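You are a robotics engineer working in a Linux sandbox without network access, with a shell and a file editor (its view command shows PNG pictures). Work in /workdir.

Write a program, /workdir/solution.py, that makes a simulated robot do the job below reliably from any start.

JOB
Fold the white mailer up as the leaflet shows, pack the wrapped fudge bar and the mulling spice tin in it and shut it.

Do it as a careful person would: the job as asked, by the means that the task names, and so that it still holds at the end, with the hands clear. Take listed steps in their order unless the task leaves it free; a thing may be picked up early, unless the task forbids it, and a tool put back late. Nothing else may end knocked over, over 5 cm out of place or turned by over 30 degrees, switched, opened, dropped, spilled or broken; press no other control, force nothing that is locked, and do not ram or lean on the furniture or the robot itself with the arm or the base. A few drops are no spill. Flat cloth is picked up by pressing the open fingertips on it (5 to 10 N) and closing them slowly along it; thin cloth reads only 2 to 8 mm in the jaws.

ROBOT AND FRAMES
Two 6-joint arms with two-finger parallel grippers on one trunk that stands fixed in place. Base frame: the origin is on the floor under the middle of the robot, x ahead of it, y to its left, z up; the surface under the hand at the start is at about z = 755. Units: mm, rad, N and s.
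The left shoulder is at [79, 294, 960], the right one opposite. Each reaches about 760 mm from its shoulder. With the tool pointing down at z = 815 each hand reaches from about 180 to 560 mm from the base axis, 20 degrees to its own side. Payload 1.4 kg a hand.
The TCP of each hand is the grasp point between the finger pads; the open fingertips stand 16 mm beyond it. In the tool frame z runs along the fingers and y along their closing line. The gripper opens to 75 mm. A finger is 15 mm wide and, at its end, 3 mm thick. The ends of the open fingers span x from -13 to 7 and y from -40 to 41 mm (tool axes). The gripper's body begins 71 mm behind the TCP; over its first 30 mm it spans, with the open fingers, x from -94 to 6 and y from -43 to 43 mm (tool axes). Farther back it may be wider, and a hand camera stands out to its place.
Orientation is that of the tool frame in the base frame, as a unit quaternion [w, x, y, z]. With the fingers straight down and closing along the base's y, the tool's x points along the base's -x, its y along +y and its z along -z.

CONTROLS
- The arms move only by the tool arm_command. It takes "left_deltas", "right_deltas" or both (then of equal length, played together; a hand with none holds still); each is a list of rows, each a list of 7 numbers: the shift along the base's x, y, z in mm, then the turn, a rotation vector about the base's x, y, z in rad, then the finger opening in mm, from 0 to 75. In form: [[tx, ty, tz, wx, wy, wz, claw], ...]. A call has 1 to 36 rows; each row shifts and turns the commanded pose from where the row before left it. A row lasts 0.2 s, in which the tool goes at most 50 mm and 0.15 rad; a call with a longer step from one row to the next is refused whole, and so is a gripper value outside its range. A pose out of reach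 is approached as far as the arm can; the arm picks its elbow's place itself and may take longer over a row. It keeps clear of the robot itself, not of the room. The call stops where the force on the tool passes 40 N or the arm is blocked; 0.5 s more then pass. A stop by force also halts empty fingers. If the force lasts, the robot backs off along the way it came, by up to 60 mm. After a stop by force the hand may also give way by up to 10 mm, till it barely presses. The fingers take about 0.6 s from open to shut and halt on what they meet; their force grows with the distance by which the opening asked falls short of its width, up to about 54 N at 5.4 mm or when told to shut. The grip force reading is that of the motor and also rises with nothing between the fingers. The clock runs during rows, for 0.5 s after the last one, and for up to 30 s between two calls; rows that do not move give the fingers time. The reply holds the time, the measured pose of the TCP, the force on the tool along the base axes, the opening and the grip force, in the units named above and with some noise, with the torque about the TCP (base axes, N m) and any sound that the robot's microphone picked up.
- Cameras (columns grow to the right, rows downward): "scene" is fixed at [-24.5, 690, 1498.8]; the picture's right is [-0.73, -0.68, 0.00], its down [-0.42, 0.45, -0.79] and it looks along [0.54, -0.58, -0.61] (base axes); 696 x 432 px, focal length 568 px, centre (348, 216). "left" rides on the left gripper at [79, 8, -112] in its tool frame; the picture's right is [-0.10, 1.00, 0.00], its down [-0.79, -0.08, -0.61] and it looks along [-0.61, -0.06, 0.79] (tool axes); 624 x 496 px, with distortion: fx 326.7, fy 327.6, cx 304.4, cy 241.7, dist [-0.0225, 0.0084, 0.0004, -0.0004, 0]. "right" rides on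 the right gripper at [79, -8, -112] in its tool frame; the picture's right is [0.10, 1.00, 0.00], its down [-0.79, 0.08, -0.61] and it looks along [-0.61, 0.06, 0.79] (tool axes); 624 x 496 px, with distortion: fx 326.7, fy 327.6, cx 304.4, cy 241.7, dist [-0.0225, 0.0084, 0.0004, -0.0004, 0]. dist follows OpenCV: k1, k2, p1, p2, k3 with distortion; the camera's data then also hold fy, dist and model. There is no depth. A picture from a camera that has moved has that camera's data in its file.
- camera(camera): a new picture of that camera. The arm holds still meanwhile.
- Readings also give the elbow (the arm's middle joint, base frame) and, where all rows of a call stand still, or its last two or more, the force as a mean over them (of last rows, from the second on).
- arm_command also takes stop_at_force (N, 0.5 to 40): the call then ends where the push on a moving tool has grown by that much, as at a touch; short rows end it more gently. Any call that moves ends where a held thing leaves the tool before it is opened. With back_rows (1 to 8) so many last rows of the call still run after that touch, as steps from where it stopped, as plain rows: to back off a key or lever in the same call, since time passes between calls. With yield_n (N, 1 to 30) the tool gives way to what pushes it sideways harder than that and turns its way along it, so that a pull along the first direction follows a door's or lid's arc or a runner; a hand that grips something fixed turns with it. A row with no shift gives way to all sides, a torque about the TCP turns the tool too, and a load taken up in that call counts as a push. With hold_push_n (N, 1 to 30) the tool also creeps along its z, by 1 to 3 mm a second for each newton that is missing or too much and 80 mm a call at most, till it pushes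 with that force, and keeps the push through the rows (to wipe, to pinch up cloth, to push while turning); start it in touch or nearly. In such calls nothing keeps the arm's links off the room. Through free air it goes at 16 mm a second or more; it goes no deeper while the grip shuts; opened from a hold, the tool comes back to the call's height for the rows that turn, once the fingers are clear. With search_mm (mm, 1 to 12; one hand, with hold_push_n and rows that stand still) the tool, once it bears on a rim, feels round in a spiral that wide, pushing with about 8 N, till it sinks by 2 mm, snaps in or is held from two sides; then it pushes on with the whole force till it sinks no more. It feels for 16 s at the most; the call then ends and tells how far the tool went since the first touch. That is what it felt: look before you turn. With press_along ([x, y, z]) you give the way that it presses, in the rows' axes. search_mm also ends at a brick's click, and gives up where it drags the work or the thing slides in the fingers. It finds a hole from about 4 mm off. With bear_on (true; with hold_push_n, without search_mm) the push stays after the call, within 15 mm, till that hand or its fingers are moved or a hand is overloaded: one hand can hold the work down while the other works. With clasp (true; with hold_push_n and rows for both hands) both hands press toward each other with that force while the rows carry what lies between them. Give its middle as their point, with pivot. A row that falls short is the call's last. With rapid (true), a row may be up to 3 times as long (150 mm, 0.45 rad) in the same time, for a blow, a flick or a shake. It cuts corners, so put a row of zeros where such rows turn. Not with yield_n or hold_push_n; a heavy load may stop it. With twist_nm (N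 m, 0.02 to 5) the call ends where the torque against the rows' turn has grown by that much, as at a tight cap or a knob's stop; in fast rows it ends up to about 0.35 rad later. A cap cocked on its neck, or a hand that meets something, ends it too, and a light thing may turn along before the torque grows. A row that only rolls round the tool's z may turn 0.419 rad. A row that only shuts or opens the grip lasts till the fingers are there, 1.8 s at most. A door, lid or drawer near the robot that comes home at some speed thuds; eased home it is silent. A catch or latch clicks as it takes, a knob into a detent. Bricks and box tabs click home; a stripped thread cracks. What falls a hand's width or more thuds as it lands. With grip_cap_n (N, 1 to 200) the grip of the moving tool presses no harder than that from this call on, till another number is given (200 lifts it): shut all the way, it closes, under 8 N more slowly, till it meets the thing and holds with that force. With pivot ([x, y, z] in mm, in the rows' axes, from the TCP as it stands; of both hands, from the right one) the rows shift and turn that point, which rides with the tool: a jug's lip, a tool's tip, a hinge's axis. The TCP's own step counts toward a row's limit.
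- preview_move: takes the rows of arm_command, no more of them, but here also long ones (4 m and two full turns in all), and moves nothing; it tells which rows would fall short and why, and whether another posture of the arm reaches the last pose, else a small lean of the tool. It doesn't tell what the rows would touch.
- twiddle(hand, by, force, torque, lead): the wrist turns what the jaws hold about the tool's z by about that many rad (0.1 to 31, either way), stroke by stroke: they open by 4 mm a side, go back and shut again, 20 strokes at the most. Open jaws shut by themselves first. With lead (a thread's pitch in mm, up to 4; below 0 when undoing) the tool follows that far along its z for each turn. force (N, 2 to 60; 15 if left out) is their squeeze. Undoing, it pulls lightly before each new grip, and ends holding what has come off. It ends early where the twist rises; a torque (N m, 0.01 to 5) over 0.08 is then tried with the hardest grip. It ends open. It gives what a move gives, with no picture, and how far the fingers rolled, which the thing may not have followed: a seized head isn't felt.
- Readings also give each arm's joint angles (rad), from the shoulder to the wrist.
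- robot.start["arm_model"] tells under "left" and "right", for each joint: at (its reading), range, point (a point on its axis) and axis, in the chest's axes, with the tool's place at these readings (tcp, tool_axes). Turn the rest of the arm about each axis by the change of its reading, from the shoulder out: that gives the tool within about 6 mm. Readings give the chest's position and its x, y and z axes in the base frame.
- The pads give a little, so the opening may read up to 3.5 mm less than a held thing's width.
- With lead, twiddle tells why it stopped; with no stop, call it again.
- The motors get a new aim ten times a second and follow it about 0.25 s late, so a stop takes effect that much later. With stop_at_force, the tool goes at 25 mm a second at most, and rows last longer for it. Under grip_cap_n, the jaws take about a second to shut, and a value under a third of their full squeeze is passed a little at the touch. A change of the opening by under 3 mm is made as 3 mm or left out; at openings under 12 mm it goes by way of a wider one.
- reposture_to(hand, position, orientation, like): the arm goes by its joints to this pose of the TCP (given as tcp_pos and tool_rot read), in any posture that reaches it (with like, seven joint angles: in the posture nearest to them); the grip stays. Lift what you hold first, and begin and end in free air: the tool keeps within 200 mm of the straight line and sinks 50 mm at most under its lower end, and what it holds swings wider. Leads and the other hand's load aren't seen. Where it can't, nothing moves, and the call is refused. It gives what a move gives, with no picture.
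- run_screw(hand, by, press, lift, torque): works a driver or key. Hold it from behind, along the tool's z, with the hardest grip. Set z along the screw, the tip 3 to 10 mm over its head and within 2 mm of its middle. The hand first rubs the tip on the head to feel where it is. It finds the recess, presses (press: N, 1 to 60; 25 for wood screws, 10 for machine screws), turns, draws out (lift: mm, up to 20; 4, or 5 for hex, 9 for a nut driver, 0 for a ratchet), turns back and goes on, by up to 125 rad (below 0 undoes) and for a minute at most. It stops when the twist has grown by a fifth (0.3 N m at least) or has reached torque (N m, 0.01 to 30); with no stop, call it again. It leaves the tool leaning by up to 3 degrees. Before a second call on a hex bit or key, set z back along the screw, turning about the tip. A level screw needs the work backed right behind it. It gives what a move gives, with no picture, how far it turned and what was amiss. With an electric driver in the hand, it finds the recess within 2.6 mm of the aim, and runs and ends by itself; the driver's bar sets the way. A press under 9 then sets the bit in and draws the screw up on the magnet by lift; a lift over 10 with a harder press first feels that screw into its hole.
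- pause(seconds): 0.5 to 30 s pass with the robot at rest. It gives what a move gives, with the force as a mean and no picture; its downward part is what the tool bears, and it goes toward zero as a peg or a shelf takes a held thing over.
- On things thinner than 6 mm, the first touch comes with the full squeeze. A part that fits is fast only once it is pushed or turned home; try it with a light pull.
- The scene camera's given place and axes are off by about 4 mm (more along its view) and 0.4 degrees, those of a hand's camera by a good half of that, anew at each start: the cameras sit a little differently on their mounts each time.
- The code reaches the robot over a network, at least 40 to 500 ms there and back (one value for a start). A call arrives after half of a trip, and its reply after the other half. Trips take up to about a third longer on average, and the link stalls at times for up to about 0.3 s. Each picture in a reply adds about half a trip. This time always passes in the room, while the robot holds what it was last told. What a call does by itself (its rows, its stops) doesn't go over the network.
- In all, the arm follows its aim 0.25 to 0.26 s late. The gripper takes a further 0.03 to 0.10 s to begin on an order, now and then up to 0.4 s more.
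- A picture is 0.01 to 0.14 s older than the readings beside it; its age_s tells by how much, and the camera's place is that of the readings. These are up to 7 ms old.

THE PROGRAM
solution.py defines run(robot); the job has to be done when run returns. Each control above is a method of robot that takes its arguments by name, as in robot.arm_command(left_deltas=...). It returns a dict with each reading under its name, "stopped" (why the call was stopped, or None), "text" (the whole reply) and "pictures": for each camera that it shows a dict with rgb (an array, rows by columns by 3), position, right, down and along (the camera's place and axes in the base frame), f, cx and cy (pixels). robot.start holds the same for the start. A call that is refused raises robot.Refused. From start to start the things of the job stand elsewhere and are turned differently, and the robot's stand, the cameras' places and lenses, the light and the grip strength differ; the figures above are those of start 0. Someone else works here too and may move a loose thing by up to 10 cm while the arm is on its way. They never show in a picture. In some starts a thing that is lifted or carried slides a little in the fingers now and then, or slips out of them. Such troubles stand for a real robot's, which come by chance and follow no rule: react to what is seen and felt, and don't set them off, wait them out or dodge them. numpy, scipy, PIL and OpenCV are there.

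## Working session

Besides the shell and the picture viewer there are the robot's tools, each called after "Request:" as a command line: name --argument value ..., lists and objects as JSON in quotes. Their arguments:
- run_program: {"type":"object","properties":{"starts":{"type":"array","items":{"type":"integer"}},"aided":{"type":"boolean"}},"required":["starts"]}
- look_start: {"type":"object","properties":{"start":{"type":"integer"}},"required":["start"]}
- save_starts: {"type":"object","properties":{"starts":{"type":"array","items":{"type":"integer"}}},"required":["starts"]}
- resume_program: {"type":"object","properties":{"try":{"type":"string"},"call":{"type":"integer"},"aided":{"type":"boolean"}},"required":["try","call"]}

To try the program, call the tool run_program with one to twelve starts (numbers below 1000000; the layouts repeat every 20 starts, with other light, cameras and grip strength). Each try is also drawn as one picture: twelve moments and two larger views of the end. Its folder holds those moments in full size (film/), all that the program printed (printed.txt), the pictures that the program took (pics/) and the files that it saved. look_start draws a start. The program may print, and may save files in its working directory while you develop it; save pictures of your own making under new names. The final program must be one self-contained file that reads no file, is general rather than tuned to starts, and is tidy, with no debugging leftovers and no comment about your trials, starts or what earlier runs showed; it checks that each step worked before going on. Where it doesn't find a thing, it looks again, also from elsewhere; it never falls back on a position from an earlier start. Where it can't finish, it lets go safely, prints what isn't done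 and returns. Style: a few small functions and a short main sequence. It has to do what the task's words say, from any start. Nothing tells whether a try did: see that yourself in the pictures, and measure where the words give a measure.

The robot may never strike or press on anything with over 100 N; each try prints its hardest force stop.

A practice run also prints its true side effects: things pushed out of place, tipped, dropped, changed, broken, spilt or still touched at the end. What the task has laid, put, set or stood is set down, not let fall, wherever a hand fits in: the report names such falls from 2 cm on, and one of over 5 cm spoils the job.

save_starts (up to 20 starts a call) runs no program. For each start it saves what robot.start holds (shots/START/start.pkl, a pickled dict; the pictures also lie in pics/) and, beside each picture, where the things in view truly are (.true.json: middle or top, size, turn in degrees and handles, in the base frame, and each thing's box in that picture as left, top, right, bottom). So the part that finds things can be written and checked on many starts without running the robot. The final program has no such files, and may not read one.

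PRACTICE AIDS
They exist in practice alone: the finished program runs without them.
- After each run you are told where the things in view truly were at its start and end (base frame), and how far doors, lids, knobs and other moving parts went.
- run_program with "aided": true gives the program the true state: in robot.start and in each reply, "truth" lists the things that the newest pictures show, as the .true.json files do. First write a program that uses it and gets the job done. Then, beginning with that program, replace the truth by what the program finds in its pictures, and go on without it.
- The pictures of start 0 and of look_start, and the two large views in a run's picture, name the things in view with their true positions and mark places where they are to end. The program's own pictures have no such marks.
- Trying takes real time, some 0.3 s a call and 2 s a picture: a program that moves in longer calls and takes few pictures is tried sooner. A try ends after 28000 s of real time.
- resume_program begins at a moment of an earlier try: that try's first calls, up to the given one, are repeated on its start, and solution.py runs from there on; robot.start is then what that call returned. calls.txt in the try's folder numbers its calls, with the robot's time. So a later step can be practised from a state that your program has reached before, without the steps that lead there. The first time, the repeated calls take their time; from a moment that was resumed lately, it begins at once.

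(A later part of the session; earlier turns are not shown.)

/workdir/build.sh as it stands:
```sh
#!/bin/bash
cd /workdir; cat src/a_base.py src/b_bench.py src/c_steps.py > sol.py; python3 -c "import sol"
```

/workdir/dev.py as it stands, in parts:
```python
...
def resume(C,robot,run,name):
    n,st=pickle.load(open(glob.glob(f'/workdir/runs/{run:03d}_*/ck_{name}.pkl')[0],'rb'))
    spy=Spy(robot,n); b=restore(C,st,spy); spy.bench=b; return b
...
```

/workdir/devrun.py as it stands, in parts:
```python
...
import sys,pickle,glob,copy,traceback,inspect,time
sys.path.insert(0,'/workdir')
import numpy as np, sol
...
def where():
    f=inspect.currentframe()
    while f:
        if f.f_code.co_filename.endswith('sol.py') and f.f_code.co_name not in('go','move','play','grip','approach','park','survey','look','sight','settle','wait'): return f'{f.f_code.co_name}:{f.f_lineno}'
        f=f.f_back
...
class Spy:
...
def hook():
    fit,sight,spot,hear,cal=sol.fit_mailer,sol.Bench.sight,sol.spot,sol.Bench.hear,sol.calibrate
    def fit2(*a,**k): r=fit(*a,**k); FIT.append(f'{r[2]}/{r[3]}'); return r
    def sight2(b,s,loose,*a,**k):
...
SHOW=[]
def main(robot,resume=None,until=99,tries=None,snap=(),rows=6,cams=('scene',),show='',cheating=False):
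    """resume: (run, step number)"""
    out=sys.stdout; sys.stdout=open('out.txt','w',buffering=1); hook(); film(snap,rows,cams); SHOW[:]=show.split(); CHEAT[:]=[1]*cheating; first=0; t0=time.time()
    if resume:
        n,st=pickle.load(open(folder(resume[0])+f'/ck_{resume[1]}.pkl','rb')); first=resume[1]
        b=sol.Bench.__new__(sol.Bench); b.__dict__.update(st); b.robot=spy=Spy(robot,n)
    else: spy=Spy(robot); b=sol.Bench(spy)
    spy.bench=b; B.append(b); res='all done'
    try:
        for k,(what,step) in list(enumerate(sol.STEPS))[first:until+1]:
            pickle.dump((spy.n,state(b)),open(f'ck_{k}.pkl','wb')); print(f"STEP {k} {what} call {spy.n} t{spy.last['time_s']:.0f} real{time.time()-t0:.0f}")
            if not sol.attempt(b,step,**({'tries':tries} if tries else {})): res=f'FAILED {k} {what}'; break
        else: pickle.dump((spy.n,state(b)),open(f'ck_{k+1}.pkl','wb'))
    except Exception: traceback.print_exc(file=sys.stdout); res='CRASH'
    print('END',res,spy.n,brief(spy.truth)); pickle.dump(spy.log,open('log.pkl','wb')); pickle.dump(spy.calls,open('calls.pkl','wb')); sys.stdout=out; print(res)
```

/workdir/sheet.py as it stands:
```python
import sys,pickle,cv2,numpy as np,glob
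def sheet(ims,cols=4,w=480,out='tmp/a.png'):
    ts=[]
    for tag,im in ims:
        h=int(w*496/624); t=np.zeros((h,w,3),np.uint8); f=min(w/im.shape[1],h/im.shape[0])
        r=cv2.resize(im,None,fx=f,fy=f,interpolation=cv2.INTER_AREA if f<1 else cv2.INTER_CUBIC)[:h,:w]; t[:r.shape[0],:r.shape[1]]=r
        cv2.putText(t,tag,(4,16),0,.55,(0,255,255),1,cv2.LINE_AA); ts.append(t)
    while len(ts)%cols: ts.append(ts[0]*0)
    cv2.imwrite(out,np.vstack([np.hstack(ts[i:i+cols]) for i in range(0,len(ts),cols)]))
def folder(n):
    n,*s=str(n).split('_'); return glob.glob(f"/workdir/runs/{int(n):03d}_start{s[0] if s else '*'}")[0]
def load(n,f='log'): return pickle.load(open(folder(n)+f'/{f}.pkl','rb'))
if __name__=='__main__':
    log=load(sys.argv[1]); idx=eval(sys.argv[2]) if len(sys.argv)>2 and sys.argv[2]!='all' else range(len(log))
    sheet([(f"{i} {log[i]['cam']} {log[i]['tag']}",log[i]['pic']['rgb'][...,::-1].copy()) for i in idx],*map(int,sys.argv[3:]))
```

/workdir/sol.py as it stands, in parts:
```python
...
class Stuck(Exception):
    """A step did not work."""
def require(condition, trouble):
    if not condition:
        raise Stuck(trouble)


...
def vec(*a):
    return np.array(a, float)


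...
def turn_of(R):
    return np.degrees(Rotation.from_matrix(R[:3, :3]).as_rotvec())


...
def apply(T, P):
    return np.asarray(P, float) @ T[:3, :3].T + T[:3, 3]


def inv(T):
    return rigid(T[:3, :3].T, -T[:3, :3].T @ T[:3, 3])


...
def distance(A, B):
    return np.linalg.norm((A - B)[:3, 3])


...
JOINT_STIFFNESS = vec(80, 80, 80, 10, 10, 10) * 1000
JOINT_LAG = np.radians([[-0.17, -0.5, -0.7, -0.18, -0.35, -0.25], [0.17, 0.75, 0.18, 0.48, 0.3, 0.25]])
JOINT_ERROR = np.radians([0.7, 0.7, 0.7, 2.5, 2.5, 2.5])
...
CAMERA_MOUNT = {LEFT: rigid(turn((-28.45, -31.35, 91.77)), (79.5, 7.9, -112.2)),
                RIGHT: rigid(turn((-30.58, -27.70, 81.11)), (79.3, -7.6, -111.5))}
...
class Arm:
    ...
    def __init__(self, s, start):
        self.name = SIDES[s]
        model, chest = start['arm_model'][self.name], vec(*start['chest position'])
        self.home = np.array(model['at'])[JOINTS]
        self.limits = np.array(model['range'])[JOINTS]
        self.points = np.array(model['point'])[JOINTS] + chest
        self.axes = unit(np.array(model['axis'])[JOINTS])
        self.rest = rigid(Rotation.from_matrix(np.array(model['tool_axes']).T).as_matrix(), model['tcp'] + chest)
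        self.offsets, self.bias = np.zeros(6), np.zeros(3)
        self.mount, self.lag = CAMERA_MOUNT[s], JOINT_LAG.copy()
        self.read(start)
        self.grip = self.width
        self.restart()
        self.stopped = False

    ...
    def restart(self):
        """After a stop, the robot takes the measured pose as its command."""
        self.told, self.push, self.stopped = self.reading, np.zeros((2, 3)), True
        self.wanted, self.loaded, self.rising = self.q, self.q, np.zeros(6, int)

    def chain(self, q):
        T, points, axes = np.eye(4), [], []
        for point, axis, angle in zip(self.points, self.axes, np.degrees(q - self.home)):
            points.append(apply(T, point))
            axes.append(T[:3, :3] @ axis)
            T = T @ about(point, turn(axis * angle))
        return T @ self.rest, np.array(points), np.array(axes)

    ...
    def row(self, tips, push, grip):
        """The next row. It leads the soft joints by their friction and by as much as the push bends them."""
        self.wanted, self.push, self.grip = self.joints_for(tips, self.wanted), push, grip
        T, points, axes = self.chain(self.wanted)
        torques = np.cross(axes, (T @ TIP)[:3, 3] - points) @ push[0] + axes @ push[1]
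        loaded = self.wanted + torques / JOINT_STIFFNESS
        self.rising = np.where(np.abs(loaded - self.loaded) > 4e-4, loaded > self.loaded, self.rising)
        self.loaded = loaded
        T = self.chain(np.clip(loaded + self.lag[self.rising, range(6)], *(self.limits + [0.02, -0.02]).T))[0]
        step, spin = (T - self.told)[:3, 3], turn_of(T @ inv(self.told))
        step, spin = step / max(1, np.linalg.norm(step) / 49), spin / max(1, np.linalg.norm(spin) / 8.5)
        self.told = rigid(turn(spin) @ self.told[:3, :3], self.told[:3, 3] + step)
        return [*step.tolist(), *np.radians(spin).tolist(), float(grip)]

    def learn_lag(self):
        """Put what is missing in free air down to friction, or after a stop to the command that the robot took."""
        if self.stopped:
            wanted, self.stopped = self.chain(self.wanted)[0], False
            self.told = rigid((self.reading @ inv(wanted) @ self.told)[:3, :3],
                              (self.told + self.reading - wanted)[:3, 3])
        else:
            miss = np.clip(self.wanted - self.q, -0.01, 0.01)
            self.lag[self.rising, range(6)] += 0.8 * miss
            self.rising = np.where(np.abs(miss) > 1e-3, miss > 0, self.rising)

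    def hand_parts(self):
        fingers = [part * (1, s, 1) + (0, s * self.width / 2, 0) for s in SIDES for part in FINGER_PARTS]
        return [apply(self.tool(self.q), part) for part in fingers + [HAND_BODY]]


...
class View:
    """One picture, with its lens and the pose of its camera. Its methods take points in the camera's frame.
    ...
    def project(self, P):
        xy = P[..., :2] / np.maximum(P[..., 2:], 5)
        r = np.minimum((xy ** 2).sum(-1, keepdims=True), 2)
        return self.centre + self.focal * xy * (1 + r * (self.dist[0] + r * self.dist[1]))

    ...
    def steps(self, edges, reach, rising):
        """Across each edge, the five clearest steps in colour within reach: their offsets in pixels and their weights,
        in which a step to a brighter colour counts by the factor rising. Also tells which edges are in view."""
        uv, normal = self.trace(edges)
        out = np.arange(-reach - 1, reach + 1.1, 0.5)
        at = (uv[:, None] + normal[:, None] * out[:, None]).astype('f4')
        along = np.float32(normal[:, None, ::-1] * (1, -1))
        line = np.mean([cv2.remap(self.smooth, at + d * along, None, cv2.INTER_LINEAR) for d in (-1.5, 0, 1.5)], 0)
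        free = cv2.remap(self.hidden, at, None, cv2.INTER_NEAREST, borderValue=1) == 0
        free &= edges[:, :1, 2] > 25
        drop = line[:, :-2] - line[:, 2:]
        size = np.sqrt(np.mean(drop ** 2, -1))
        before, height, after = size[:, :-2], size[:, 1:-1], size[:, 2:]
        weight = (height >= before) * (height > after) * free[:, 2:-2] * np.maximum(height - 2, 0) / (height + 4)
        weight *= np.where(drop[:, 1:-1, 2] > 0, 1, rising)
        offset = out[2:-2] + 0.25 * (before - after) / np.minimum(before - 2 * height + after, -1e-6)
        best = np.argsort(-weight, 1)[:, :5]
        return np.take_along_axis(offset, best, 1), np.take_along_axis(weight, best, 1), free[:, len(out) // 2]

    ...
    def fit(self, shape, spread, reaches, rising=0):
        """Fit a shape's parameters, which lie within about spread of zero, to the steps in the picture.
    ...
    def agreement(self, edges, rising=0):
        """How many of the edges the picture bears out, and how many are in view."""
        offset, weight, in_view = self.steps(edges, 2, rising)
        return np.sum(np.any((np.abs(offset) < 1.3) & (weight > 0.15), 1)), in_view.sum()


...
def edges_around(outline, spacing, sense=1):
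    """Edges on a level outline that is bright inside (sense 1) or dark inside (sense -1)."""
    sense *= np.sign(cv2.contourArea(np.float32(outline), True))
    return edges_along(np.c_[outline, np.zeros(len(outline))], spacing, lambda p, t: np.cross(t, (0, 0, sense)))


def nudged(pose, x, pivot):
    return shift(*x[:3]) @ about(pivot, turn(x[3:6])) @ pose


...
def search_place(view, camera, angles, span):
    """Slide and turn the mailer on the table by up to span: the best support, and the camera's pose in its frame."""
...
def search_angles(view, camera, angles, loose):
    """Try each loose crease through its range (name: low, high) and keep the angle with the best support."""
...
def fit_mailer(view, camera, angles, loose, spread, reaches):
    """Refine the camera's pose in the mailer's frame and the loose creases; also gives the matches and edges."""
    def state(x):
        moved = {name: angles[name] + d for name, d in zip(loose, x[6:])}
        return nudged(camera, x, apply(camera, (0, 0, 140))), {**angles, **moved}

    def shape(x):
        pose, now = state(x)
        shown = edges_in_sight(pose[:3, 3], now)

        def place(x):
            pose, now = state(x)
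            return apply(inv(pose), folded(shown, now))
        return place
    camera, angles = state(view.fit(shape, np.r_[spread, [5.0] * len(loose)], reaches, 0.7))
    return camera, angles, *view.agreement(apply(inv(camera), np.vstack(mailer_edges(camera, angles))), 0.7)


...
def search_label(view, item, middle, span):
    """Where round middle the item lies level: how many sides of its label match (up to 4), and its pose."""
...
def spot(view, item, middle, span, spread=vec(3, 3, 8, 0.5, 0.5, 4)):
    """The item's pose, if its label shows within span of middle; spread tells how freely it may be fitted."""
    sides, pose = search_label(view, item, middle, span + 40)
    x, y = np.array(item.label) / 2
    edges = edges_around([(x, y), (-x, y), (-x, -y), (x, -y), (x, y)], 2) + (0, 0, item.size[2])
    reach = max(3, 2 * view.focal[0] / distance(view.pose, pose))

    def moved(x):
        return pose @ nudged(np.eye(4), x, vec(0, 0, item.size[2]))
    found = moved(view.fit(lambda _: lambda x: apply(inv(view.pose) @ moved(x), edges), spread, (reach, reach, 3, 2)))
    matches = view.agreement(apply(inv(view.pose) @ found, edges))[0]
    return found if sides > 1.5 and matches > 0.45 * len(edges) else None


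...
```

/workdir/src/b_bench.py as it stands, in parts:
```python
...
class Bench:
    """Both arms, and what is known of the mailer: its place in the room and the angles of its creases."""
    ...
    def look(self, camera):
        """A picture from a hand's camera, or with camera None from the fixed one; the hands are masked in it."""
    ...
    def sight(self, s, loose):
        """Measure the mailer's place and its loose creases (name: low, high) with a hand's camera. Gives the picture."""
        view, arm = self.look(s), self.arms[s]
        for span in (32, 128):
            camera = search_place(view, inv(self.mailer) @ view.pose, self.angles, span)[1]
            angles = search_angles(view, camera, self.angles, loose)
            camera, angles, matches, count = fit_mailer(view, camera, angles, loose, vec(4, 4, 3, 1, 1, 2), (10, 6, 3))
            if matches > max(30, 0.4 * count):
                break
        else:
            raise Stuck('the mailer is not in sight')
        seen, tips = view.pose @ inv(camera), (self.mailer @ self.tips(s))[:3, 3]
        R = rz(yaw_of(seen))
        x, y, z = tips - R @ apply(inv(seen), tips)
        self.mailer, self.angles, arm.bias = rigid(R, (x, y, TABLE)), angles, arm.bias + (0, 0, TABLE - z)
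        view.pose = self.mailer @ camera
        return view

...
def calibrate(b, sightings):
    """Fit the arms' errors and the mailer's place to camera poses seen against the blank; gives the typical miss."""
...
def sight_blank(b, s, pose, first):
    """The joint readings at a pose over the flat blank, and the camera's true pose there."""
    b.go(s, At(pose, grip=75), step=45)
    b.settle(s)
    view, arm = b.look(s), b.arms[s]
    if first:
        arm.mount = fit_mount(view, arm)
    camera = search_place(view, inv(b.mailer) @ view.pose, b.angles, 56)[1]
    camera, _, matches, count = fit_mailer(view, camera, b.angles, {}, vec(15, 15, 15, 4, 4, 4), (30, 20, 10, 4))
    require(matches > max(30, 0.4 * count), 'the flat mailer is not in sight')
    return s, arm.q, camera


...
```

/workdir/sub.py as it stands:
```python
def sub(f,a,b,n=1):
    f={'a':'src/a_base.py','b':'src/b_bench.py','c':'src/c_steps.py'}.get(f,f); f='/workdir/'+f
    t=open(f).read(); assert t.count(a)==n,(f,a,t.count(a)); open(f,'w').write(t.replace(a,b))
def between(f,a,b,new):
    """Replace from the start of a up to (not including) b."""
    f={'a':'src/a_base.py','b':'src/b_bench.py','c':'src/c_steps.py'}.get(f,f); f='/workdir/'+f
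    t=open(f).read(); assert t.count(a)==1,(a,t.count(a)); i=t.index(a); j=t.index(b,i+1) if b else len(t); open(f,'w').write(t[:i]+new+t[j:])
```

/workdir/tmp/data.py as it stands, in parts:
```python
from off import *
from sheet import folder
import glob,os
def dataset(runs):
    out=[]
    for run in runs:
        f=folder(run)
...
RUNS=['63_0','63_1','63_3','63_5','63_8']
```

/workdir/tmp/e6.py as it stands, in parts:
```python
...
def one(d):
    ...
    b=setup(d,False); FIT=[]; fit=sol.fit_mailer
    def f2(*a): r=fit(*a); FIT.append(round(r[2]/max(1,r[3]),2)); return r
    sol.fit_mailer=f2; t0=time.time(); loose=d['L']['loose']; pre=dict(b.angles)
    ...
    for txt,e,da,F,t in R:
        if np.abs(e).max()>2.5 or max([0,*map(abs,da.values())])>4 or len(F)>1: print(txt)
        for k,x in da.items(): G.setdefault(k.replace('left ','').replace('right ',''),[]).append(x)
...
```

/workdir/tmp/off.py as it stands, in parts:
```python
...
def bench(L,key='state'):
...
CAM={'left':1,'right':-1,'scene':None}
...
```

```bash
cd /workdir && cat > tmp/ed.py <<'EOF'
import sys; sys.path.insert(0,'/workdir')
from sub import *
# G: friction
sub('a',"JOINT_LAG = np.radians([[-0.17, -0.5, -0.7, -0.18, -0.35, -0.25], [0.17, 0.75, 0.18, 0.48, 0.3, 0.25]])","JOINT_FRICTION = np.radians([0.2, 0.56, 0.45, 0.33, 0.33, 0.27])")
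sub('a',"""        self.mount, self.lag = CAMERA_MOUNT[s], JOINT_LAG.copy()
""","""        self.mount, self.lag = CAMERA_MOUNT[s], np.zeros(6)
""")
sub('a',"self.wanted, self.loaded, self.rising = self.q, self.q, np.zeros(6, int)","self.wanted, self.loaded, self.way = self.q, self.q, np.zeros(6)")
between('a',"        self.rising = np.where(np.abs(loaded","        step, spin = (T - self.told)","""        travel, self.loaded = loaded - self.loaded, loaded
        self.way = np.where(np.abs(travel) > 4e-4, np.sign(travel), self.way)
        self.lag = self.lag * np.exp(-np.abs(travel) / 0.5)
        T = self.chain(np.clip(loaded + self.way * JOINT_FRICTION + self.lag, *(self.limits + [0.02, -0.02]).T))[0]
""")
between('a',"            miss = np.clip(self.wanted - self.q","    def hand_parts","""            miss = self.wanted - self.q
            way = np.where(np.abs(miss) > 1e-3, np.sign(miss), self.way)
            self.lag, self.way = np.clip(self.lag + np.where(way == self.way, 0.8, 0.4) * miss, -0.015, 0.015), way

""")
sub('a',"Put what is missing in free air down to friction, or after a stop to the command that the robot took.","Put what is missing in free air down to the joints, or after a stop to the command that the robot took.")
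# A: sight
sub('a','''        """How many of the edges the picture bears out, and how many are in view."""
        offset, weight, in_view = self.steps(edges, 2, rising)
        return np.sum(np.any((np.abs(offset) < 1.3) & (weight > 0.15), 1)), in_view.sum()
''','''        """The share of the edges in view that the picture bears out, counting at least 70 as in view."""
        offset, weight, in_view = self.steps(edges, 2, rising)
        return np.sum(np.any((np.abs(offset) < 1.3) & (weight > 0.15), 1)) / max(70, in_view.sum())
''')
sub('a',"; also gives the matches and edges.","; also gives the picture's agreement.")
sub('a',"return camera, angles, *view.agreement(","return camera, angles, view.agreement(")
sub('a','''    matches = view.agreement(apply(inv(view.pose) @ found, edges))[0]
    return found if sides > 1.5 and matches > 0.45 * len(edges) else None''','''    return found if sides > 1.5 and view.agreement(apply(inv(view.pose) @ found, edges)) > 0.6 else None''')
between('b',"        view, arm = self.look(s), self.arms[s]\n        for span","        seen, tips =","""        view, arm, fits = self.look(s), self.arms[s], []
        guess = inv(self.mailer) @ view.pose
        for span, enough in ((0, 0.82), (32, 0.65), (128, 0.52)):
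            camera = search_place(view, guess, self.angles, span)[1] if span else guess
            angles = search_angles(view, camera, self.angles, loose)
            fits.append(fit_mailer(view, camera, angles, loose, vec(4, 4, 3, 1, 1, 2), (10, 6, 3)))
            camera, angles, agreement = max(fits, key=lambda fit: fit[2])
            if agreement > enough:
                break
        else:
            raise Stuck('the mailer is not in sight')
""")
sub('b',"""    camera, _, matches, count = fit_mailer(view, camera, b.angles, {}, vec(15, 15, 15, 4, 4, 4), (30, 20, 10, 4))
    require(matches > max(30, 0.4 * count), 'the flat mailer is not in sight')
""","""    camera, _, agreement = fit_mailer(view, camera, b.angles, {}, vec(15, 15, 15, 4, 4, 4), (30, 20, 10, 4))
    require(agreement > 0.55, 'the flat mailer is not in sight')
""")
sub('devrun.py',"FIT.append(f'{r[2]}/{r[3]}')","FIT.append(f'{r[2]:.2f}')")
sub('devrun.py',"""        n,st=pickle.load(open(folder(resume[0])+f'/ck_{resume[1]}.pkl','rb')); first=resume[1]
        b=sol.Bench.__new__(sol.Bench); b.__dict__.update(st); b.robot=spy=Spy(robot,n)
""","""        cks=[(r[1],*pickle.load(open(folder(r[0])+f'/ck_{r[1]}.pkl','rb'))) for r in ([resume] if isinstance(resume,tuple) else resume)]
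        first,n,st=min(cks,key=lambda c:sum(np.abs(a.reading[:3,3]-robot.start[a.name+'_tcp_pos']).sum() for a in c[2]['arms'].values()))
        if steps: until=first+steps-1
        for a in st['arms'].values():
            if hasattr(a,'rising'): a.lag=np.zeros(6); a.way=2.*a.rising-1; del a.rising
        b=sol.Bench.__new__(sol.Bench); b.__dict__.update(st); b.robot=spy=Spy(robot,n)
""")
sub('devrun.py',"cheating=False):","cheating=False,steps=0):")
sub('tmp/e6.py',"round(r[2]/max(1,r[3]),2)","round(r[2],2)")
sub('tmp/e6.py',"or len(F)>1: print","or len(F)>2: print")
EOF
python3 tmp/ed.py && ./build.sh && cat tmp/off.py tmp/t_cal4.py | head -80; cat tmp/t_item.py | head -40
```

```text
import sys,pickle,copy; sys.path.insert(0,'/workdir')
import sol
from sol import *
from sheet import load
from dev import things,angles_of
np.set_printoptions(precision=1,suppress=True,linewidth=200)
class Rb:
    def __init__(s,L): s.L=L
    def camera(s,camera): return {'pictures':{camera:s.L['pic']}}
def bench(L,key='state'):
    b=Bench.__new__(Bench); b.__dict__.update(copy.deepcopy(L[key])); b.robot=Rb(L); return b
CAM={'left':1,'right':-1,'scene':None}
def true_mailer(t):
    T={x['name']:x for x in things(t)}; m=T['white mailer']; yaw=m['yaw']+90
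    ax=[x['axis'] for k,x in T.items() if k.endswith('outer wall')]
    if ax: a=np.array(ax[0]); yaw=np.degrees(np.arctan(a[1]/a[0]))
    return rigid(rz(yaw),(*m['centre'][:2],TABLE))
def sightings(run):
    out=[]; log=load(run); fin=log[-1]['state']
    for i,L in enumerate(log):
        s=CAM[L['cam']]
        if not s or 'spot' in L and 'after' not in L: continue
        b=bench(L,'after' if 'after' in L else 'state'); b.arms[s].mount=fin['arms'][s].mount
        if 'after' not in L: b.mailer=log[9]['state']['mailer']; b.arms[s].offsets=fin['arms'][s].offsets
        v=b.look(s); cam,_,m,c=fit_mailer(v,inv(b.mailer)@v.pose,b.angles,{},vec(8,8,8,3,3,3),(12,8,5,3,2))
        try: out.append(dict(i=i,s=s,q=b.arms[s].q,cam=cam,M=true_mailer(L['truth']),m=m,c=c,arm=b.arms[s],tag=L['tag']))
        except KeyError: pass
    return out
from off import *
S=pickle.load(open('S.pkl','rb'))
class B: pass
b=B(); b.arms={s:next(d['arm'] for d in S if d['s']==s) for s in SIDES}; b.mailer=shift(330,85,TABLE)
print(calibrate(b,[(d['s'],d['q'],d['cam']) for d in S[:8]]),b.mailer[:3,3],yaw_of(b.mailer),*[(np.degrees(a.offsets),a.bias) for a in b.arms.values()])
C=b.mailer@inv(S[0]['M'])
for d in S:
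    a=b.arms[d['s']]; told=a.tool(d['q'])@TIP; seen=C@d['M']@d['cam']@inv(a.mount)@TIP
    if d['i'] in(1,2,3,4,5,6,7,8,13,14,15,17,18,22,23,24,25,30,31): print(d['i'],d['s'],(seen-told)[:3,3],turn_of(seen@inv(told)))
import sys,time; sys.path.insert(0,'/workdir'); sys.path.insert(0,'/workdir/src')
import pickle,json
from a_base import *
from dev import things
np.set_printoptions(precision=2,suppress=True,linewidth=200)
def tint(v,it,P):
    x,y=np.array(it.label)/2; H=hues(v.rgb+6.)
    def m(d): 
        e=edges_around([(x+d,y+d),(-x-d,y+d),(-x-d,-y-d),(x+d,-y-d),(x+d,y+d)],2)[:,0]+(0,0,18); uv=v.project(apply(inv(v.pose)@P,e)).astype('f4')[None]
        return np.median(cv2.remap(H,uv,None,cv2.INTER_LINEAR)[0],0)
    return m(3)-np.mean([m(-1.5),m(-3),m(-4.5)],0)
print(hues(FUDGE.tint),hues(TIN.tint))
for it,name in((FUDGE,'wrapped fudge bar'),(TIN,'mulling spice tin')):
  for c in('scene',SIDES[it.side]):
    pos=[];neg=[];tt=[]
    for n in range(20):
        S=pickle.load(open(f'shots/{n}/start.pkl','rb')); T={t['name']:t for t in things(json.load(open(f'shots/{n}/pics/000_{c}.true.json')))}
        v=View(S['pictures'][c]); sc,P=search_label(v,it,shift(470,it.side*330,TABLE),200)
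        if name in T and np.linalg.norm(P[:2,3]-T[name]['centre'][:2])<50:
            P2,q=fit_label(v,it,P,vec(3,3,10,1,1,4),(4,3,2)); pos.append(f'{sc:.1f}/{q:.1f}'); 
            if q>.6: tt.append(tint(v,it,P2))
        else: neg.append(f'{sc:.1f}/{fit_label(v,it,P,vec(3,3,10,1,1,4),(4,3,2))[1]:.1f}'+('*' if name in T else ''))
    print(name,c,'\n pos',*pos,'\n neg',*neg,'\n tint',np.mean(tt,0),np.std(tt,0))
```

```bash
cd /workdir/tmp && cat > e7.py <<'EOF'
from data import *
from multiprocessing import Pool
cv2.setNumThreads(1)
def blank(run):
    log=load(run); out=[]; S=[]; txt=[]
    L=[l for l in log if 'sight_blank' in l['tag']][:8]
    b=bench(L[0])
    for k,l in enumerate(L):
        s=CAM[l['cam']]; m=b.arms[s].mount; mounts={t:b.arms[t].mount for t in SIDES}; b=bench(l)
        for t in SIDES: b.arms[t].mount=mounts[t]
        b.go=lambda *a,**k:0; b.settle=lambda s:0
        F=[]; fit=sol.fit_mailer
        def f2(*a): r=fit(*a); F.append(round(r[2],2)); return r
        sol.fit_mailer=f2
        try: S.append(sight_blank(b,s,None,k%4==0))
        except Stuck as e: F.append('FAIL')
        sol.fit_mailer=fit; txt+=F
    r=calibrate(b,S)
    return f"{run} {txt} rms {r:.2f} mount {[(b.arms[s].mount-CAMERA_MOUNT[s])[:3,3] for s in SIDES]} off {np.degrees([a.offsets for a in b.arms.values()]).round(1).tolist()}"
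def spots(run):
    txt=[]
    for i,l in enumerate(load(run)):
        if 'spot' not in l: continue
        name,a,r,pose=l['spot']; it=FUDGE if 'fudge' in name else TIN
        b=bench(l,'after' if 'after' in l else 'state'); v=b.look(CAM[l['cam']]); v.pose=pose
        F=[]; ag=View.agreement; sl=sol.search_label
        def a2(*x): r=ag(*x); F.append(round(r,2)); return r
        def s2(*x): r=sl(*x); F.append(round(r[0],1)); return r
        View.agreement=a2; sol.search_label=s2; n=spot(v,it,*a); View.agreement=ag; sol.search_label=sl
        txt.append(f"{l['tag'].split()[1][:6]}{name[0]}{F}"+('-' if n is None else '+')+('-' if r is None else '+')+(f'{distance(n,r):.1f}' if n is not None and r is not None else ''))
    return run+' '+' '.join(txt)
if __name__=='__main__':
    with Pool(2) as p:
        print(*p.map(blank,RUNS+['63_4','62_4']),sep='\n'); print(*p.map(spots,RUNS),sep='\n')
EOF
OMP_NUM_THREADS=1 python3 e7.py 2>&1 | sed 's/np.float64//g; s/np.float32//g; s/[()]//g'
```

```text
63_0 [0.92, 0.95, 0.94, 0.97, 0.94, 0.96, 0.91, 0.97] rms 0.50 mount [array[-0.5, -0.9,  0.2], array[ 5. ,  0.3, -6.4]] off [[-0.1, -0.0, 0.0, 1.6, 0.6, 1.2], [0.1, 0.2, 0.2, -0.1, 0.0, 1.5]]
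63_1 [0.92, 0.97, 0.96, 0.97, 0.93, 0.93, 0.95, 0.95] rms 0.41 mount [array[-3.4, -0.8, -0.9], array[-1.4, -2.7, -1.6]] off [[-1.0, -0.1, 0.1, 1.7, -1.0, -0.8], [-0.1, 0.2, 0.2, -2.0, -0.3, 3.6]]
63_3 [0.92, 0.93, 0.94, 0.96, 0.92, 0.94, 0.91, 0.93] rms 0.58 mount [array[ 0.1, -1.8,  0.5], array[ 2. , -1.1, -0.3]] off [[-0.4, 0.4, 0.4, 2.0, 0.8, -0.7], [-0.0, -0.4, 0.1, -0.3, -0.9, 4.0]]
63_5 [0.92, 0.95, 0.96, 0.98, 0.91, 0.93, 0.87, 0.92] rms 0.51 mount [array[ 1.3,  0.1, -2.5], array[ 0.6,  1.4, -4. ]] off [[-0.2, 0.3, -0.3, 2.1, 1.8, -2.5], [0.2, 0.3, 0.3, -1.1, 0.4, -5.0]]
63_8 [0.77, 0.95, 0.94, 0.97, 0.83, 0.95, 0.93, 0.96] rms 0.65 mount [array[ 2.6, -1.4, -0.4], array[ 2.9,  0.1, -3.9]] off [[-0.3, 0.3, -0.1, 2.5, -1.5, 1.8], [-0.2, 0.8, 0.2, 2.4, 0.1, -6.4]]
63_4 [0.92, 0.97, 0.94, 0.97, 0.94, 0.98, 0.94, 0.95] rms 0.43 mount [array[-2.9, -1.6,  0. ], array[ 2. ,  1.2, -6. ]] off [[-0.9, 0.3, -0.2, -0.0, -1.0, 2.8], [-0.6, 0.0, -0.0, -2.0, -2.9, -0.5]]
62_4 [0.91, 0.96, 0.94, 0.98, 0.93, 0.98, 0.95, 0.95] rms 0.47 mount [array[-2.9, -1.6, -0. ], array[ 2. ,  1.2, -6. ]] off [[-1.1, 0.2, -0.2, 0.1, -1.0, 2.8], [-0.8, 0.0, -0.1, -1.8, -3.0, -1.0]]
63_0 look_of[3.8, 0.94]++2.7 look_os[3.0, 0.99]++0.1 look_of[3.6, 0.7]++6.0 pick:1f[3.8, 0.96]++3.0 pick:1f[3.6, 0.96]++2.4 pack:1f[3.1, 0.93]++0.3 look_if[3.5, 1.0]++0.2 look_os[3.0, 1.0]++0.1 pick:1s[3.7, 0.98]++0.1 pick:1s[3.3, 1.0]++0.2 pack:1s[1.9, 0.51]-- look_is[3.5, 1.0]++0.1
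63_1 look_of[3.8, 1.0]++0.2 look_os[3.6, 1.0]++0.4 look_of[3.8, 1.0]++0.3 pick:1f[3.6, 1.0]++0.0 pick:1f[3.5, 1.0]++0.1 pack:1f[3.3, 0.99]++0.1 look_if[3.5, 1.0]++0.2 look_os[3.5, 1.0]++0.5 pick:1s[3.3, 1.0]++0.2 pick:1s[3.0, 1.0]++0.0 pack:1s[2.2, 1.0]++0.0 look_is[3.5, 1.0]++0.2
63_3 look_of[3.8, 1.0]++0.2 look_os[3.5, 1.0]++0.1 look_of[3.8, 1.0]++0.2 pick:1f[3.6, 1.0]++0.2 pick:1f[3.5, 1.0]++0.0 pack:1f[3.3, 1.0]++0.1 look_if[3.4, 1.0]++0.1 look_os[3.5, 1.0]++0.1 pick:1s[3.4, 0.96]++2.9 pick:1s[3.3, 0.96]++2.8 pack:1s[2.2, 1.0]++0.1 look_is[3.6, 1.0]++0.1
63_5 look_of[3.7, 1.0]++0.1 look_os[3.6, 1.0]++0.4
63_8 look_of[2.8, 0.84]++0.1 look_os[1.7, 0.53]-- look_os[3.5, 1.0]++0.2 pick:1s[3.5, 1.0]++0.2 pick:1s[3.3, 1.0]++0.0 look_of[3.7, 1.0]++0.3 pick:1f[3.5, 1.0]++0.1 pick:1f[3.7, 1.0]++0.1 pack:1f[3.3, 0.99]++0.2 look_if[3.6, 1.0]++0.1 look_os[3.6, 1.0]++0.2 pick:1s[3.4, 0.96]++2.8 pick:1s[3.3, 0.96]++1.6 pack:1s[2.0, 1.0]++0.4 look_is[3.6, 1.0]++0.2
```

```bash
cd /workdir/tmp && cat > e8.py <<'EOF'
from data import *
from PIL import Image
T=[]
for run,tag,nm,k in (('63_0','pick','fudge',1),('63_3','pick','tin',1),('63_0','pack','tin',0),('63_0','look_on','fudge',1)):
    l=[l for l in load(run) if 'spot' in l and tag in l['tag'] and nm in l['spot'][0]][k]
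    name,a,r,pose=l['spot']; it=FUDGE if 'fudge' in name else TIN
    b=bench(l,'after' if 'after' in l else 'state'); v=b.look(CAM[l['cam']]); v.pose=pose; n=spot(v,it,*a)
    x,y=np.array(it.label)/2; E=edges_around([(x,y),(-x,y),(-x,-y),(x,-y),(x,y)],2)[:,0]+(0,0,18)
    Z=3; im=cv2.resize(v.rgb,None,fx=Z,fy=Z,interpolation=cv2.INTER_CUBIC); c=None
    for P,col in((r,(0,255,0)),(n,(255,0,0)),(sol.search_label(v,it,a[0],a[1]+40)[1],(0,0,255))):
        if P is None: continue
        uv=(v.project(apply(inv(v.pose)@P,E))+.5)*Z; c=uv.mean(0)
        for p in uv: cv2.circle(im,tuple(p.astype(int)),1,col,-1)
    if r is not None and n is not None: print((inv(r)@n)[:3,3],turn_of(inv(r)@n))
    T.append(cv2.getRectSubPix(im,(560,460),tuple(c)))
Image.fromarray(np.vstack([np.hstack(T[:2]),np.hstack(T[2:])])).save('a.png')
EOF
python3 e8.py
```

```text
[ 2.4 -0.  -0.4] [-0.   0.8 -0. ]
[ 2.8  0.  -0.1] [-0.   0.3  0. ]
[ 3.7 -1.5 -4.5] [0.1 0.2 0.8]
```

View /workdir/tmp/a.png

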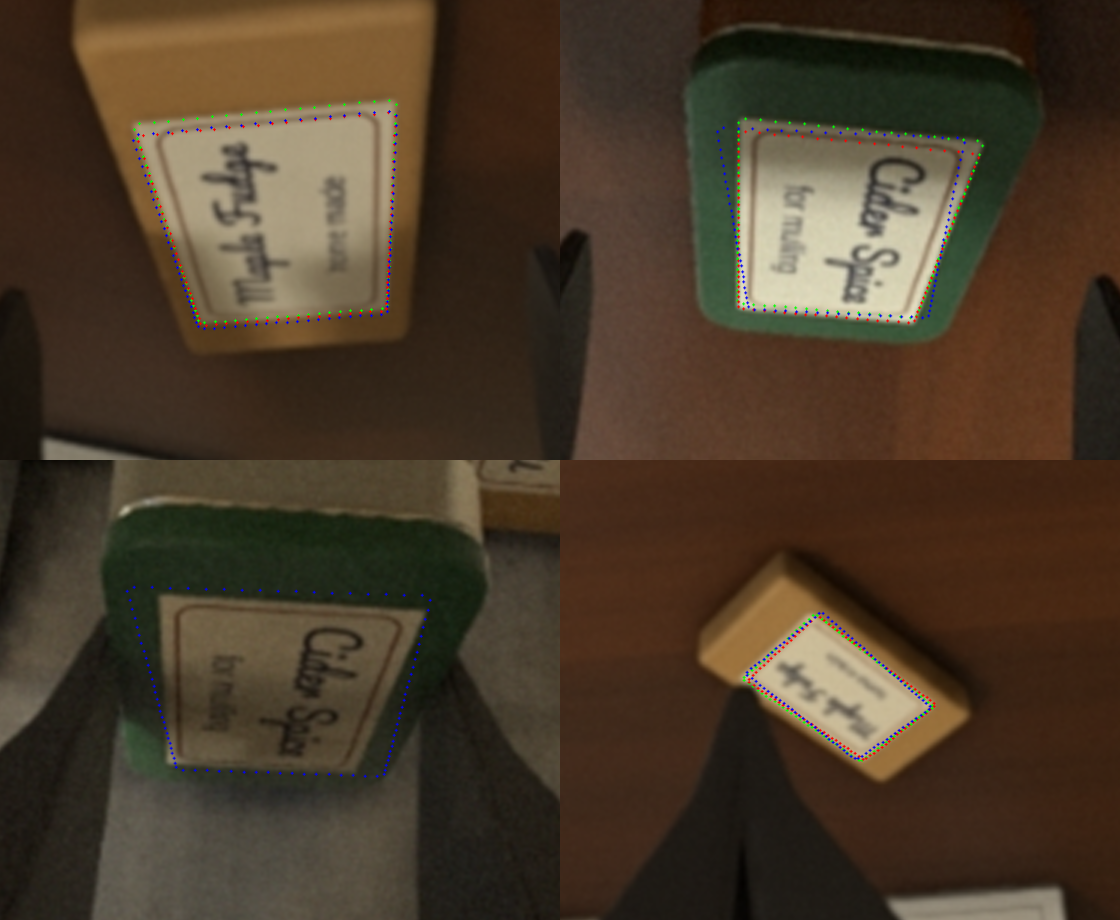

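```bash
cd /workdir && cat > tmp/ed.py <<'EOF'
import sys; sys.path.insert(0,'/workdir')
from sub import *
between('a',"    x, y = np.array(item.label) / 2\n    edges = edges_around",None,'''    border, frame = (edges_around((np.array(item.label) / 2 - inset) * [(1, 1), (-1, 1), (-1, -1), (1, -1), (1, 1)], 2)
                     + (0, 0, item.size[2]) for inset in (0, 2.7))
    reach = max(3, 3 * view.focal[0] / distance(view.pose, pose))

    def moved(x):
        return pose @ nudged(np.eye(4), x, vec(0, 0, item.size[2]))

    def place(x):
        return apply(inv(view.pose) @ moved(x), np.vstack([border, frame]))
    x = view.fit(lambda _: place, spread, (2 * reach, reach, 3, 2))
    return moved(x) if sides > 1.5 and view.agreement(place(x)[:len(border)]) > 0.6 else None
''')
EOF
python3 tmp/ed.py && ./build.sh && cd tmp && sed -i "s/print(\*p.map(blank,RUNS+\['63_4','62_4'\]),sep='\\\\n'); //" e7.py && OMP_NUM_THREADS=1 python3 e7.py 2>&1 | sed 's/np.float64//g; s/np.float32//g; s/[()]//g'
```

```text
63_0 look_of[3.8, 0.93]++5.2 look_os[3.0, 0.99]++0.1 look_of[3.6, 0.7]++6.6 pick:1f[3.8, 0.93]++1.2 pick:1f[3.6, 0.93]++0.7 pack:1f[3.1, 0.92]++1.5 look_if[3.5, 1.0]++1.3 look_os[3.0, 1.0]++0.2 pick:1s[3.7, 0.99]++0.9 pick:1s[3.3, 1.0]++0.8 pack:1s[1.9, 0.78]+- look_is[3.5, 1.0]++1.2
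63_1 look_of[3.8, 1.0]++1.7 look_os[3.6, 1.0]++1.6 look_of[3.8, 1.0]++1.8 pick:1f[3.6, 1.0]++0.8 pick:1f[3.5, 1.0]++0.7 pack:1f[3.3, 0.99]++0.3 look_if[3.5, 1.0]++0.7 look_os[3.5, 1.0]++1.6 pick:1s[3.3, 1.0]++0.8 pick:1s[3.0, 1.0]++0.1 pack:1s[2.2, 1.0]++0.5 look_is[3.5, 1.0]++0.6
63_3 look_of[3.8, 1.0]++1.0 look_os[3.5, 1.0]++1.4 look_of[3.8, 1.0]++1.6 pick:1f[3.6, 1.0]++0.9 pick:1f[3.5, 1.0]++0.6 pack:1f[3.3, 0.97]++0.6 look_if[3.4, 1.0]++0.5 look_os[3.5, 1.0]++2.0 pick:1s[3.4, 0.96]++1.7 pick:1s[3.3, 0.86]++0.8 pack:1s[2.2, 1.0]++0.7 look_is[3.6, 1.0]++1.1
63_5 look_of[3.7, 1.0]++1.7 look_os[3.6, 1.0]++0.0
63_8 look_of[2.8, 0.86]++1.9 look_os[1.7, 0.53]-- look_os[3.5, 1.0]++1.8 pick:1s[3.5, 1.0]++1.0 pick:1s[3.3, 1.0]++0.5 look_of[3.7, 1.0]++2.0 pick:1f[3.5, 1.0]++0.9 pick:1f[3.7, 1.0]++0.7 pack:1f[3.3, 1.0]++0.3 look_if[3.6, 1.0]++0.5 look_os[3.6, 1.0]++1.4 pick:1s[3.4, 0.96]++2.0 pick:1s[3.3, 0.87]++1.0 pack:1s[2.0, 1.0]++0.9 look_is[3.6, 1.0]++1.1
```

```bash
cd /workdir/tmp && cat > e9.py <<'EOF'
from data import *
P={}
for run in RUNS:
  for l in load(run):
    if 'spot' not in l or 'pick' not in l['tag']: continue
    name,a,r,pose=l['spot']; it=FUDGE if 'fudge' in name else TIN
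    b=bench(l,'after' if 'after' in l else 'state'); v=b.look(CAM[l['cam']]); v.pose=pose
    x,y=np.array(it.label)/2; ds=np.arange(-2,5,.25)
    for ax in(0,1):
        pts=np.array([[((x-d)*w,t*y*.7,18) if ax==0 else (t*x*.7,(y-d)*w,18) for t in np.linspace(-1,1,20) for w in(1,-1)] for d in ds])
        g=cv2.remap(v.smooth[...,1],v.project(apply(inv(v.pose)@r,pts)).astype('f4'),None,cv2.INTER_LINEAR).mean(1)
        P.setdefault((name,ax),[]).append(g/g.max())
for k,g in P.items():
    d=np.diff(np.mean(g,0)); print(k,' '.join(f'{a+.125:.1f}:{100*b:.0f}' for a,b in zip(ds,d)))
EOF
python3 e9.py
```

```text
('fudge bar', 0) -1.9:0 -1.6:0 -1.4:1 -1.1:1 -0.9:2 -0.6:3 -0.4:4 -0.1:5 0.1:5 0.4:4 0.6:2 0.9:0 1.1:-2 1.4:-3 1.6:-3 1.9:-1 2.1:1 2.4:3 2.6:4 2.9:3 3.1:3 3.4:2 3.6:1 3.9:1 4.1:0 4.4:0 4.6:-0
('fudge bar', 1) -1.9:-0 -1.6:-0 -1.4:0 -1.1:0 -0.9:1 -0.6:3 -0.4:6 -0.1:8 0.1:9 0.4:6 0.6:4 0.9:2 1.1:-1 1.4:-3 1.6:-6 1.9:-8 2.1:-7 2.4:-2 2.6:4 2.9:8 3.1:7 3.4:5 3.6:2 3.9:1 4.1:0 4.4:0 4.6:-0
('spice tin', 0) -1.9:2 -1.6:2 -1.4:3 -1.1:3 -0.9:4 -0.6:5 -0.4:6 -0.1:6 0.1:5 0.4:4 0.6:2 0.9:1 1.1:-1 1.4:-1 1.6:-1 1.9:0 2.1:1 2.4:2 2.6:3 2.9:2 3.1:2 3.4:1 3.6:1 3.9:0 4.1:0 4.4:-0 4.6:-0
('spice tin', 1) -1.9:-0 -1.6:-0 -1.4:-0 -1.1:1 -0.9:2 -0.6:5 -0.4:8 -0.1:11 0.1:12 0.4:10 0.6:6 0.9:3 1.1:-1 1.4:-3 1.6:-6 1.9:-7 2.1:-5 2.4:-0 2.6:5 2.9:7 3.1:6 3.4:4 3.6:2 3.9:1 4.1:0 4.4:0 4.6:-0
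```

```bash
cd /workdir && sed -i 's/for inset in (0, 2.7))/for inset in (0, 2.95))/' src/a_base.py && ./build.sh && python3 fake.py c 3 2>&1 | grep -E "holding_front|fold_wing|fold_flap|shut_lid|leaning|start|limits" | tail -42 | cut -c1-260
```

```text
start 3 calls 291 rows 1903
  limits; find_mailer:782R J4:4
   holding_front:824 {'R fin-1/right front ear': 8}
   holding_front:825 {'R fin-1/front': -1, 'R fin+1/right front ear': 7}
   holding_front:828 {'R fin-1/front': 2, 'R fin-1/right front ear': 7}
   holding_front:830 {'R fin-1/right front ear': 7}
   holding_front:833 {'R fin+1/right front ear': 7, 'R fin-1/right front ear': 8}
   holding_front:824 {'L fin+1/left front ear': 8, 'L fin+1/left top': 3, 'L fin+1/left inner': 4}
   holding_front:825 {'L fin+1/front': -1, 'L fin-1/left front ear': 7, 'L fin+1/left top': 3, 'L fin+1/left inner': 4}
   holding_front:828 {'L fin+1/left front ear': 7, 'L fin+1/left top': 3, 'L fin+1/left inner': 4}
   holding_front:830 {'L fin+1/left front ear': 7, 'L fin+1/left top': 3, 'L fin+1/left inner': 4}
   holding_front:833 {'L fin+1/left front ear': 7, 'L fin+1/left top': 3, 'L fin+1/left inner': 4}
   fold_flap:1243 {'R body/right wing': 5}
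   fold_flap:1245 {'R fin+1/right wing': -3}
   fold_flap:1248 {'R fin+1/right wing': -3}
   fold_flap:1248 {'R fin+1/right wing': -3, 'L fin+1/flap': 6}
   fold_flap:1248 {'R fin+1/right wing': -3}
   fold_flap:1248 {'R fin+1/right wing': -3}
   fold_flap:1248 {'R fin+1/right wing': -3}
   fold_flap:1248 {'R fin+1/right wing': -3}
   fold_flap:1248 {'R fin+1/right wing': -3}
   fold_flap:1248 {'R fin+1/right wing': -3}
   fold_flap:1251 {'R fin+1/right wing': -3}
   fold_flap:1252 {'R body/right wing': 5}
   holding_front:824 {'R fin-1/right front ear': 8, 'R fin-1/right top': 3, 'R fin-1/right inner': 4}
   holding_front:825 {'R fin-1/front': -1, 'R fin+1/right front ear': 7, 'R fin-1/right top': 3, 'R fin-1/right inner': 4}
   holding_front:828 {'R fin-1/right front ear': 7, 'R fin-1/right top': 3, 'R fin-1/right inner': 4}
   holding_front:830 {'R fin-1/right front ear': 7, 'R fin-1/right top': 3, 'R fin-1/right inner': 4}
   fold_wing:1278 {'L fin+1/lid': 6, 'L fin+1/flap': 2, 'L body/left wing': -10}
   fold_wing:1280 {'L fin+1/lid': 8, 'L fin-1/flap': 7, 'L body/left wing': -7}
   holding_front:833 {'R fin-1/right front ear': 7, 'R fin-1/right top': 3, 'R fin-1/right inner': 4}
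   holding_front:824 {'L fin+1/left front ear': 8, 'L fin+1/left top': 4, 'L fin+1/left inner': 4}
   holding_front:825 {'L fin+1/front': -1, 'L fin+1/left front ear': 7, 'L fin+1/left top': 3, 'L fin+1/left inner': 4}
   holding_front:828 {'L fin+1/front': -1, 'L fin+1/left front ear': 7, 'L fin+1/left top': 3, 'L fin+1/left inner': 4}
   holding_front:830 {'L fin+1/front': -1, 'L fin+1/left front ear': 7, 'L fin+1/left top': 3, 'L fin+1/left inner': 4}
   fold_wing:1278 {'R fin-1/lid': 6, 'R fin-1/flap': 2, 'R body/right wing': -10}
   fold_wing:1280 {'R fin-1/lid': 8, 'R fin+1/flap': 7, 'R body/right wing': -7}
   holding_front:833 {'L fin+1/front': -1, 'L fin+1/left front ear': 7, 'L fin+1/left top': 3, 'L fin+1/left inner': 4}
   shut_lid:1333 {'L fin+1/flap': -5}
   shut_lid:1334 {'L fin+1/flap': -12}
   shut_lid:1336 {'L body/other body': 25, 'L fin+1/flap': -3, 'L body/flap': -10}
   shut_lid:1339 {'L body/flap': -10, 'L fin+1/flap': -12}
```

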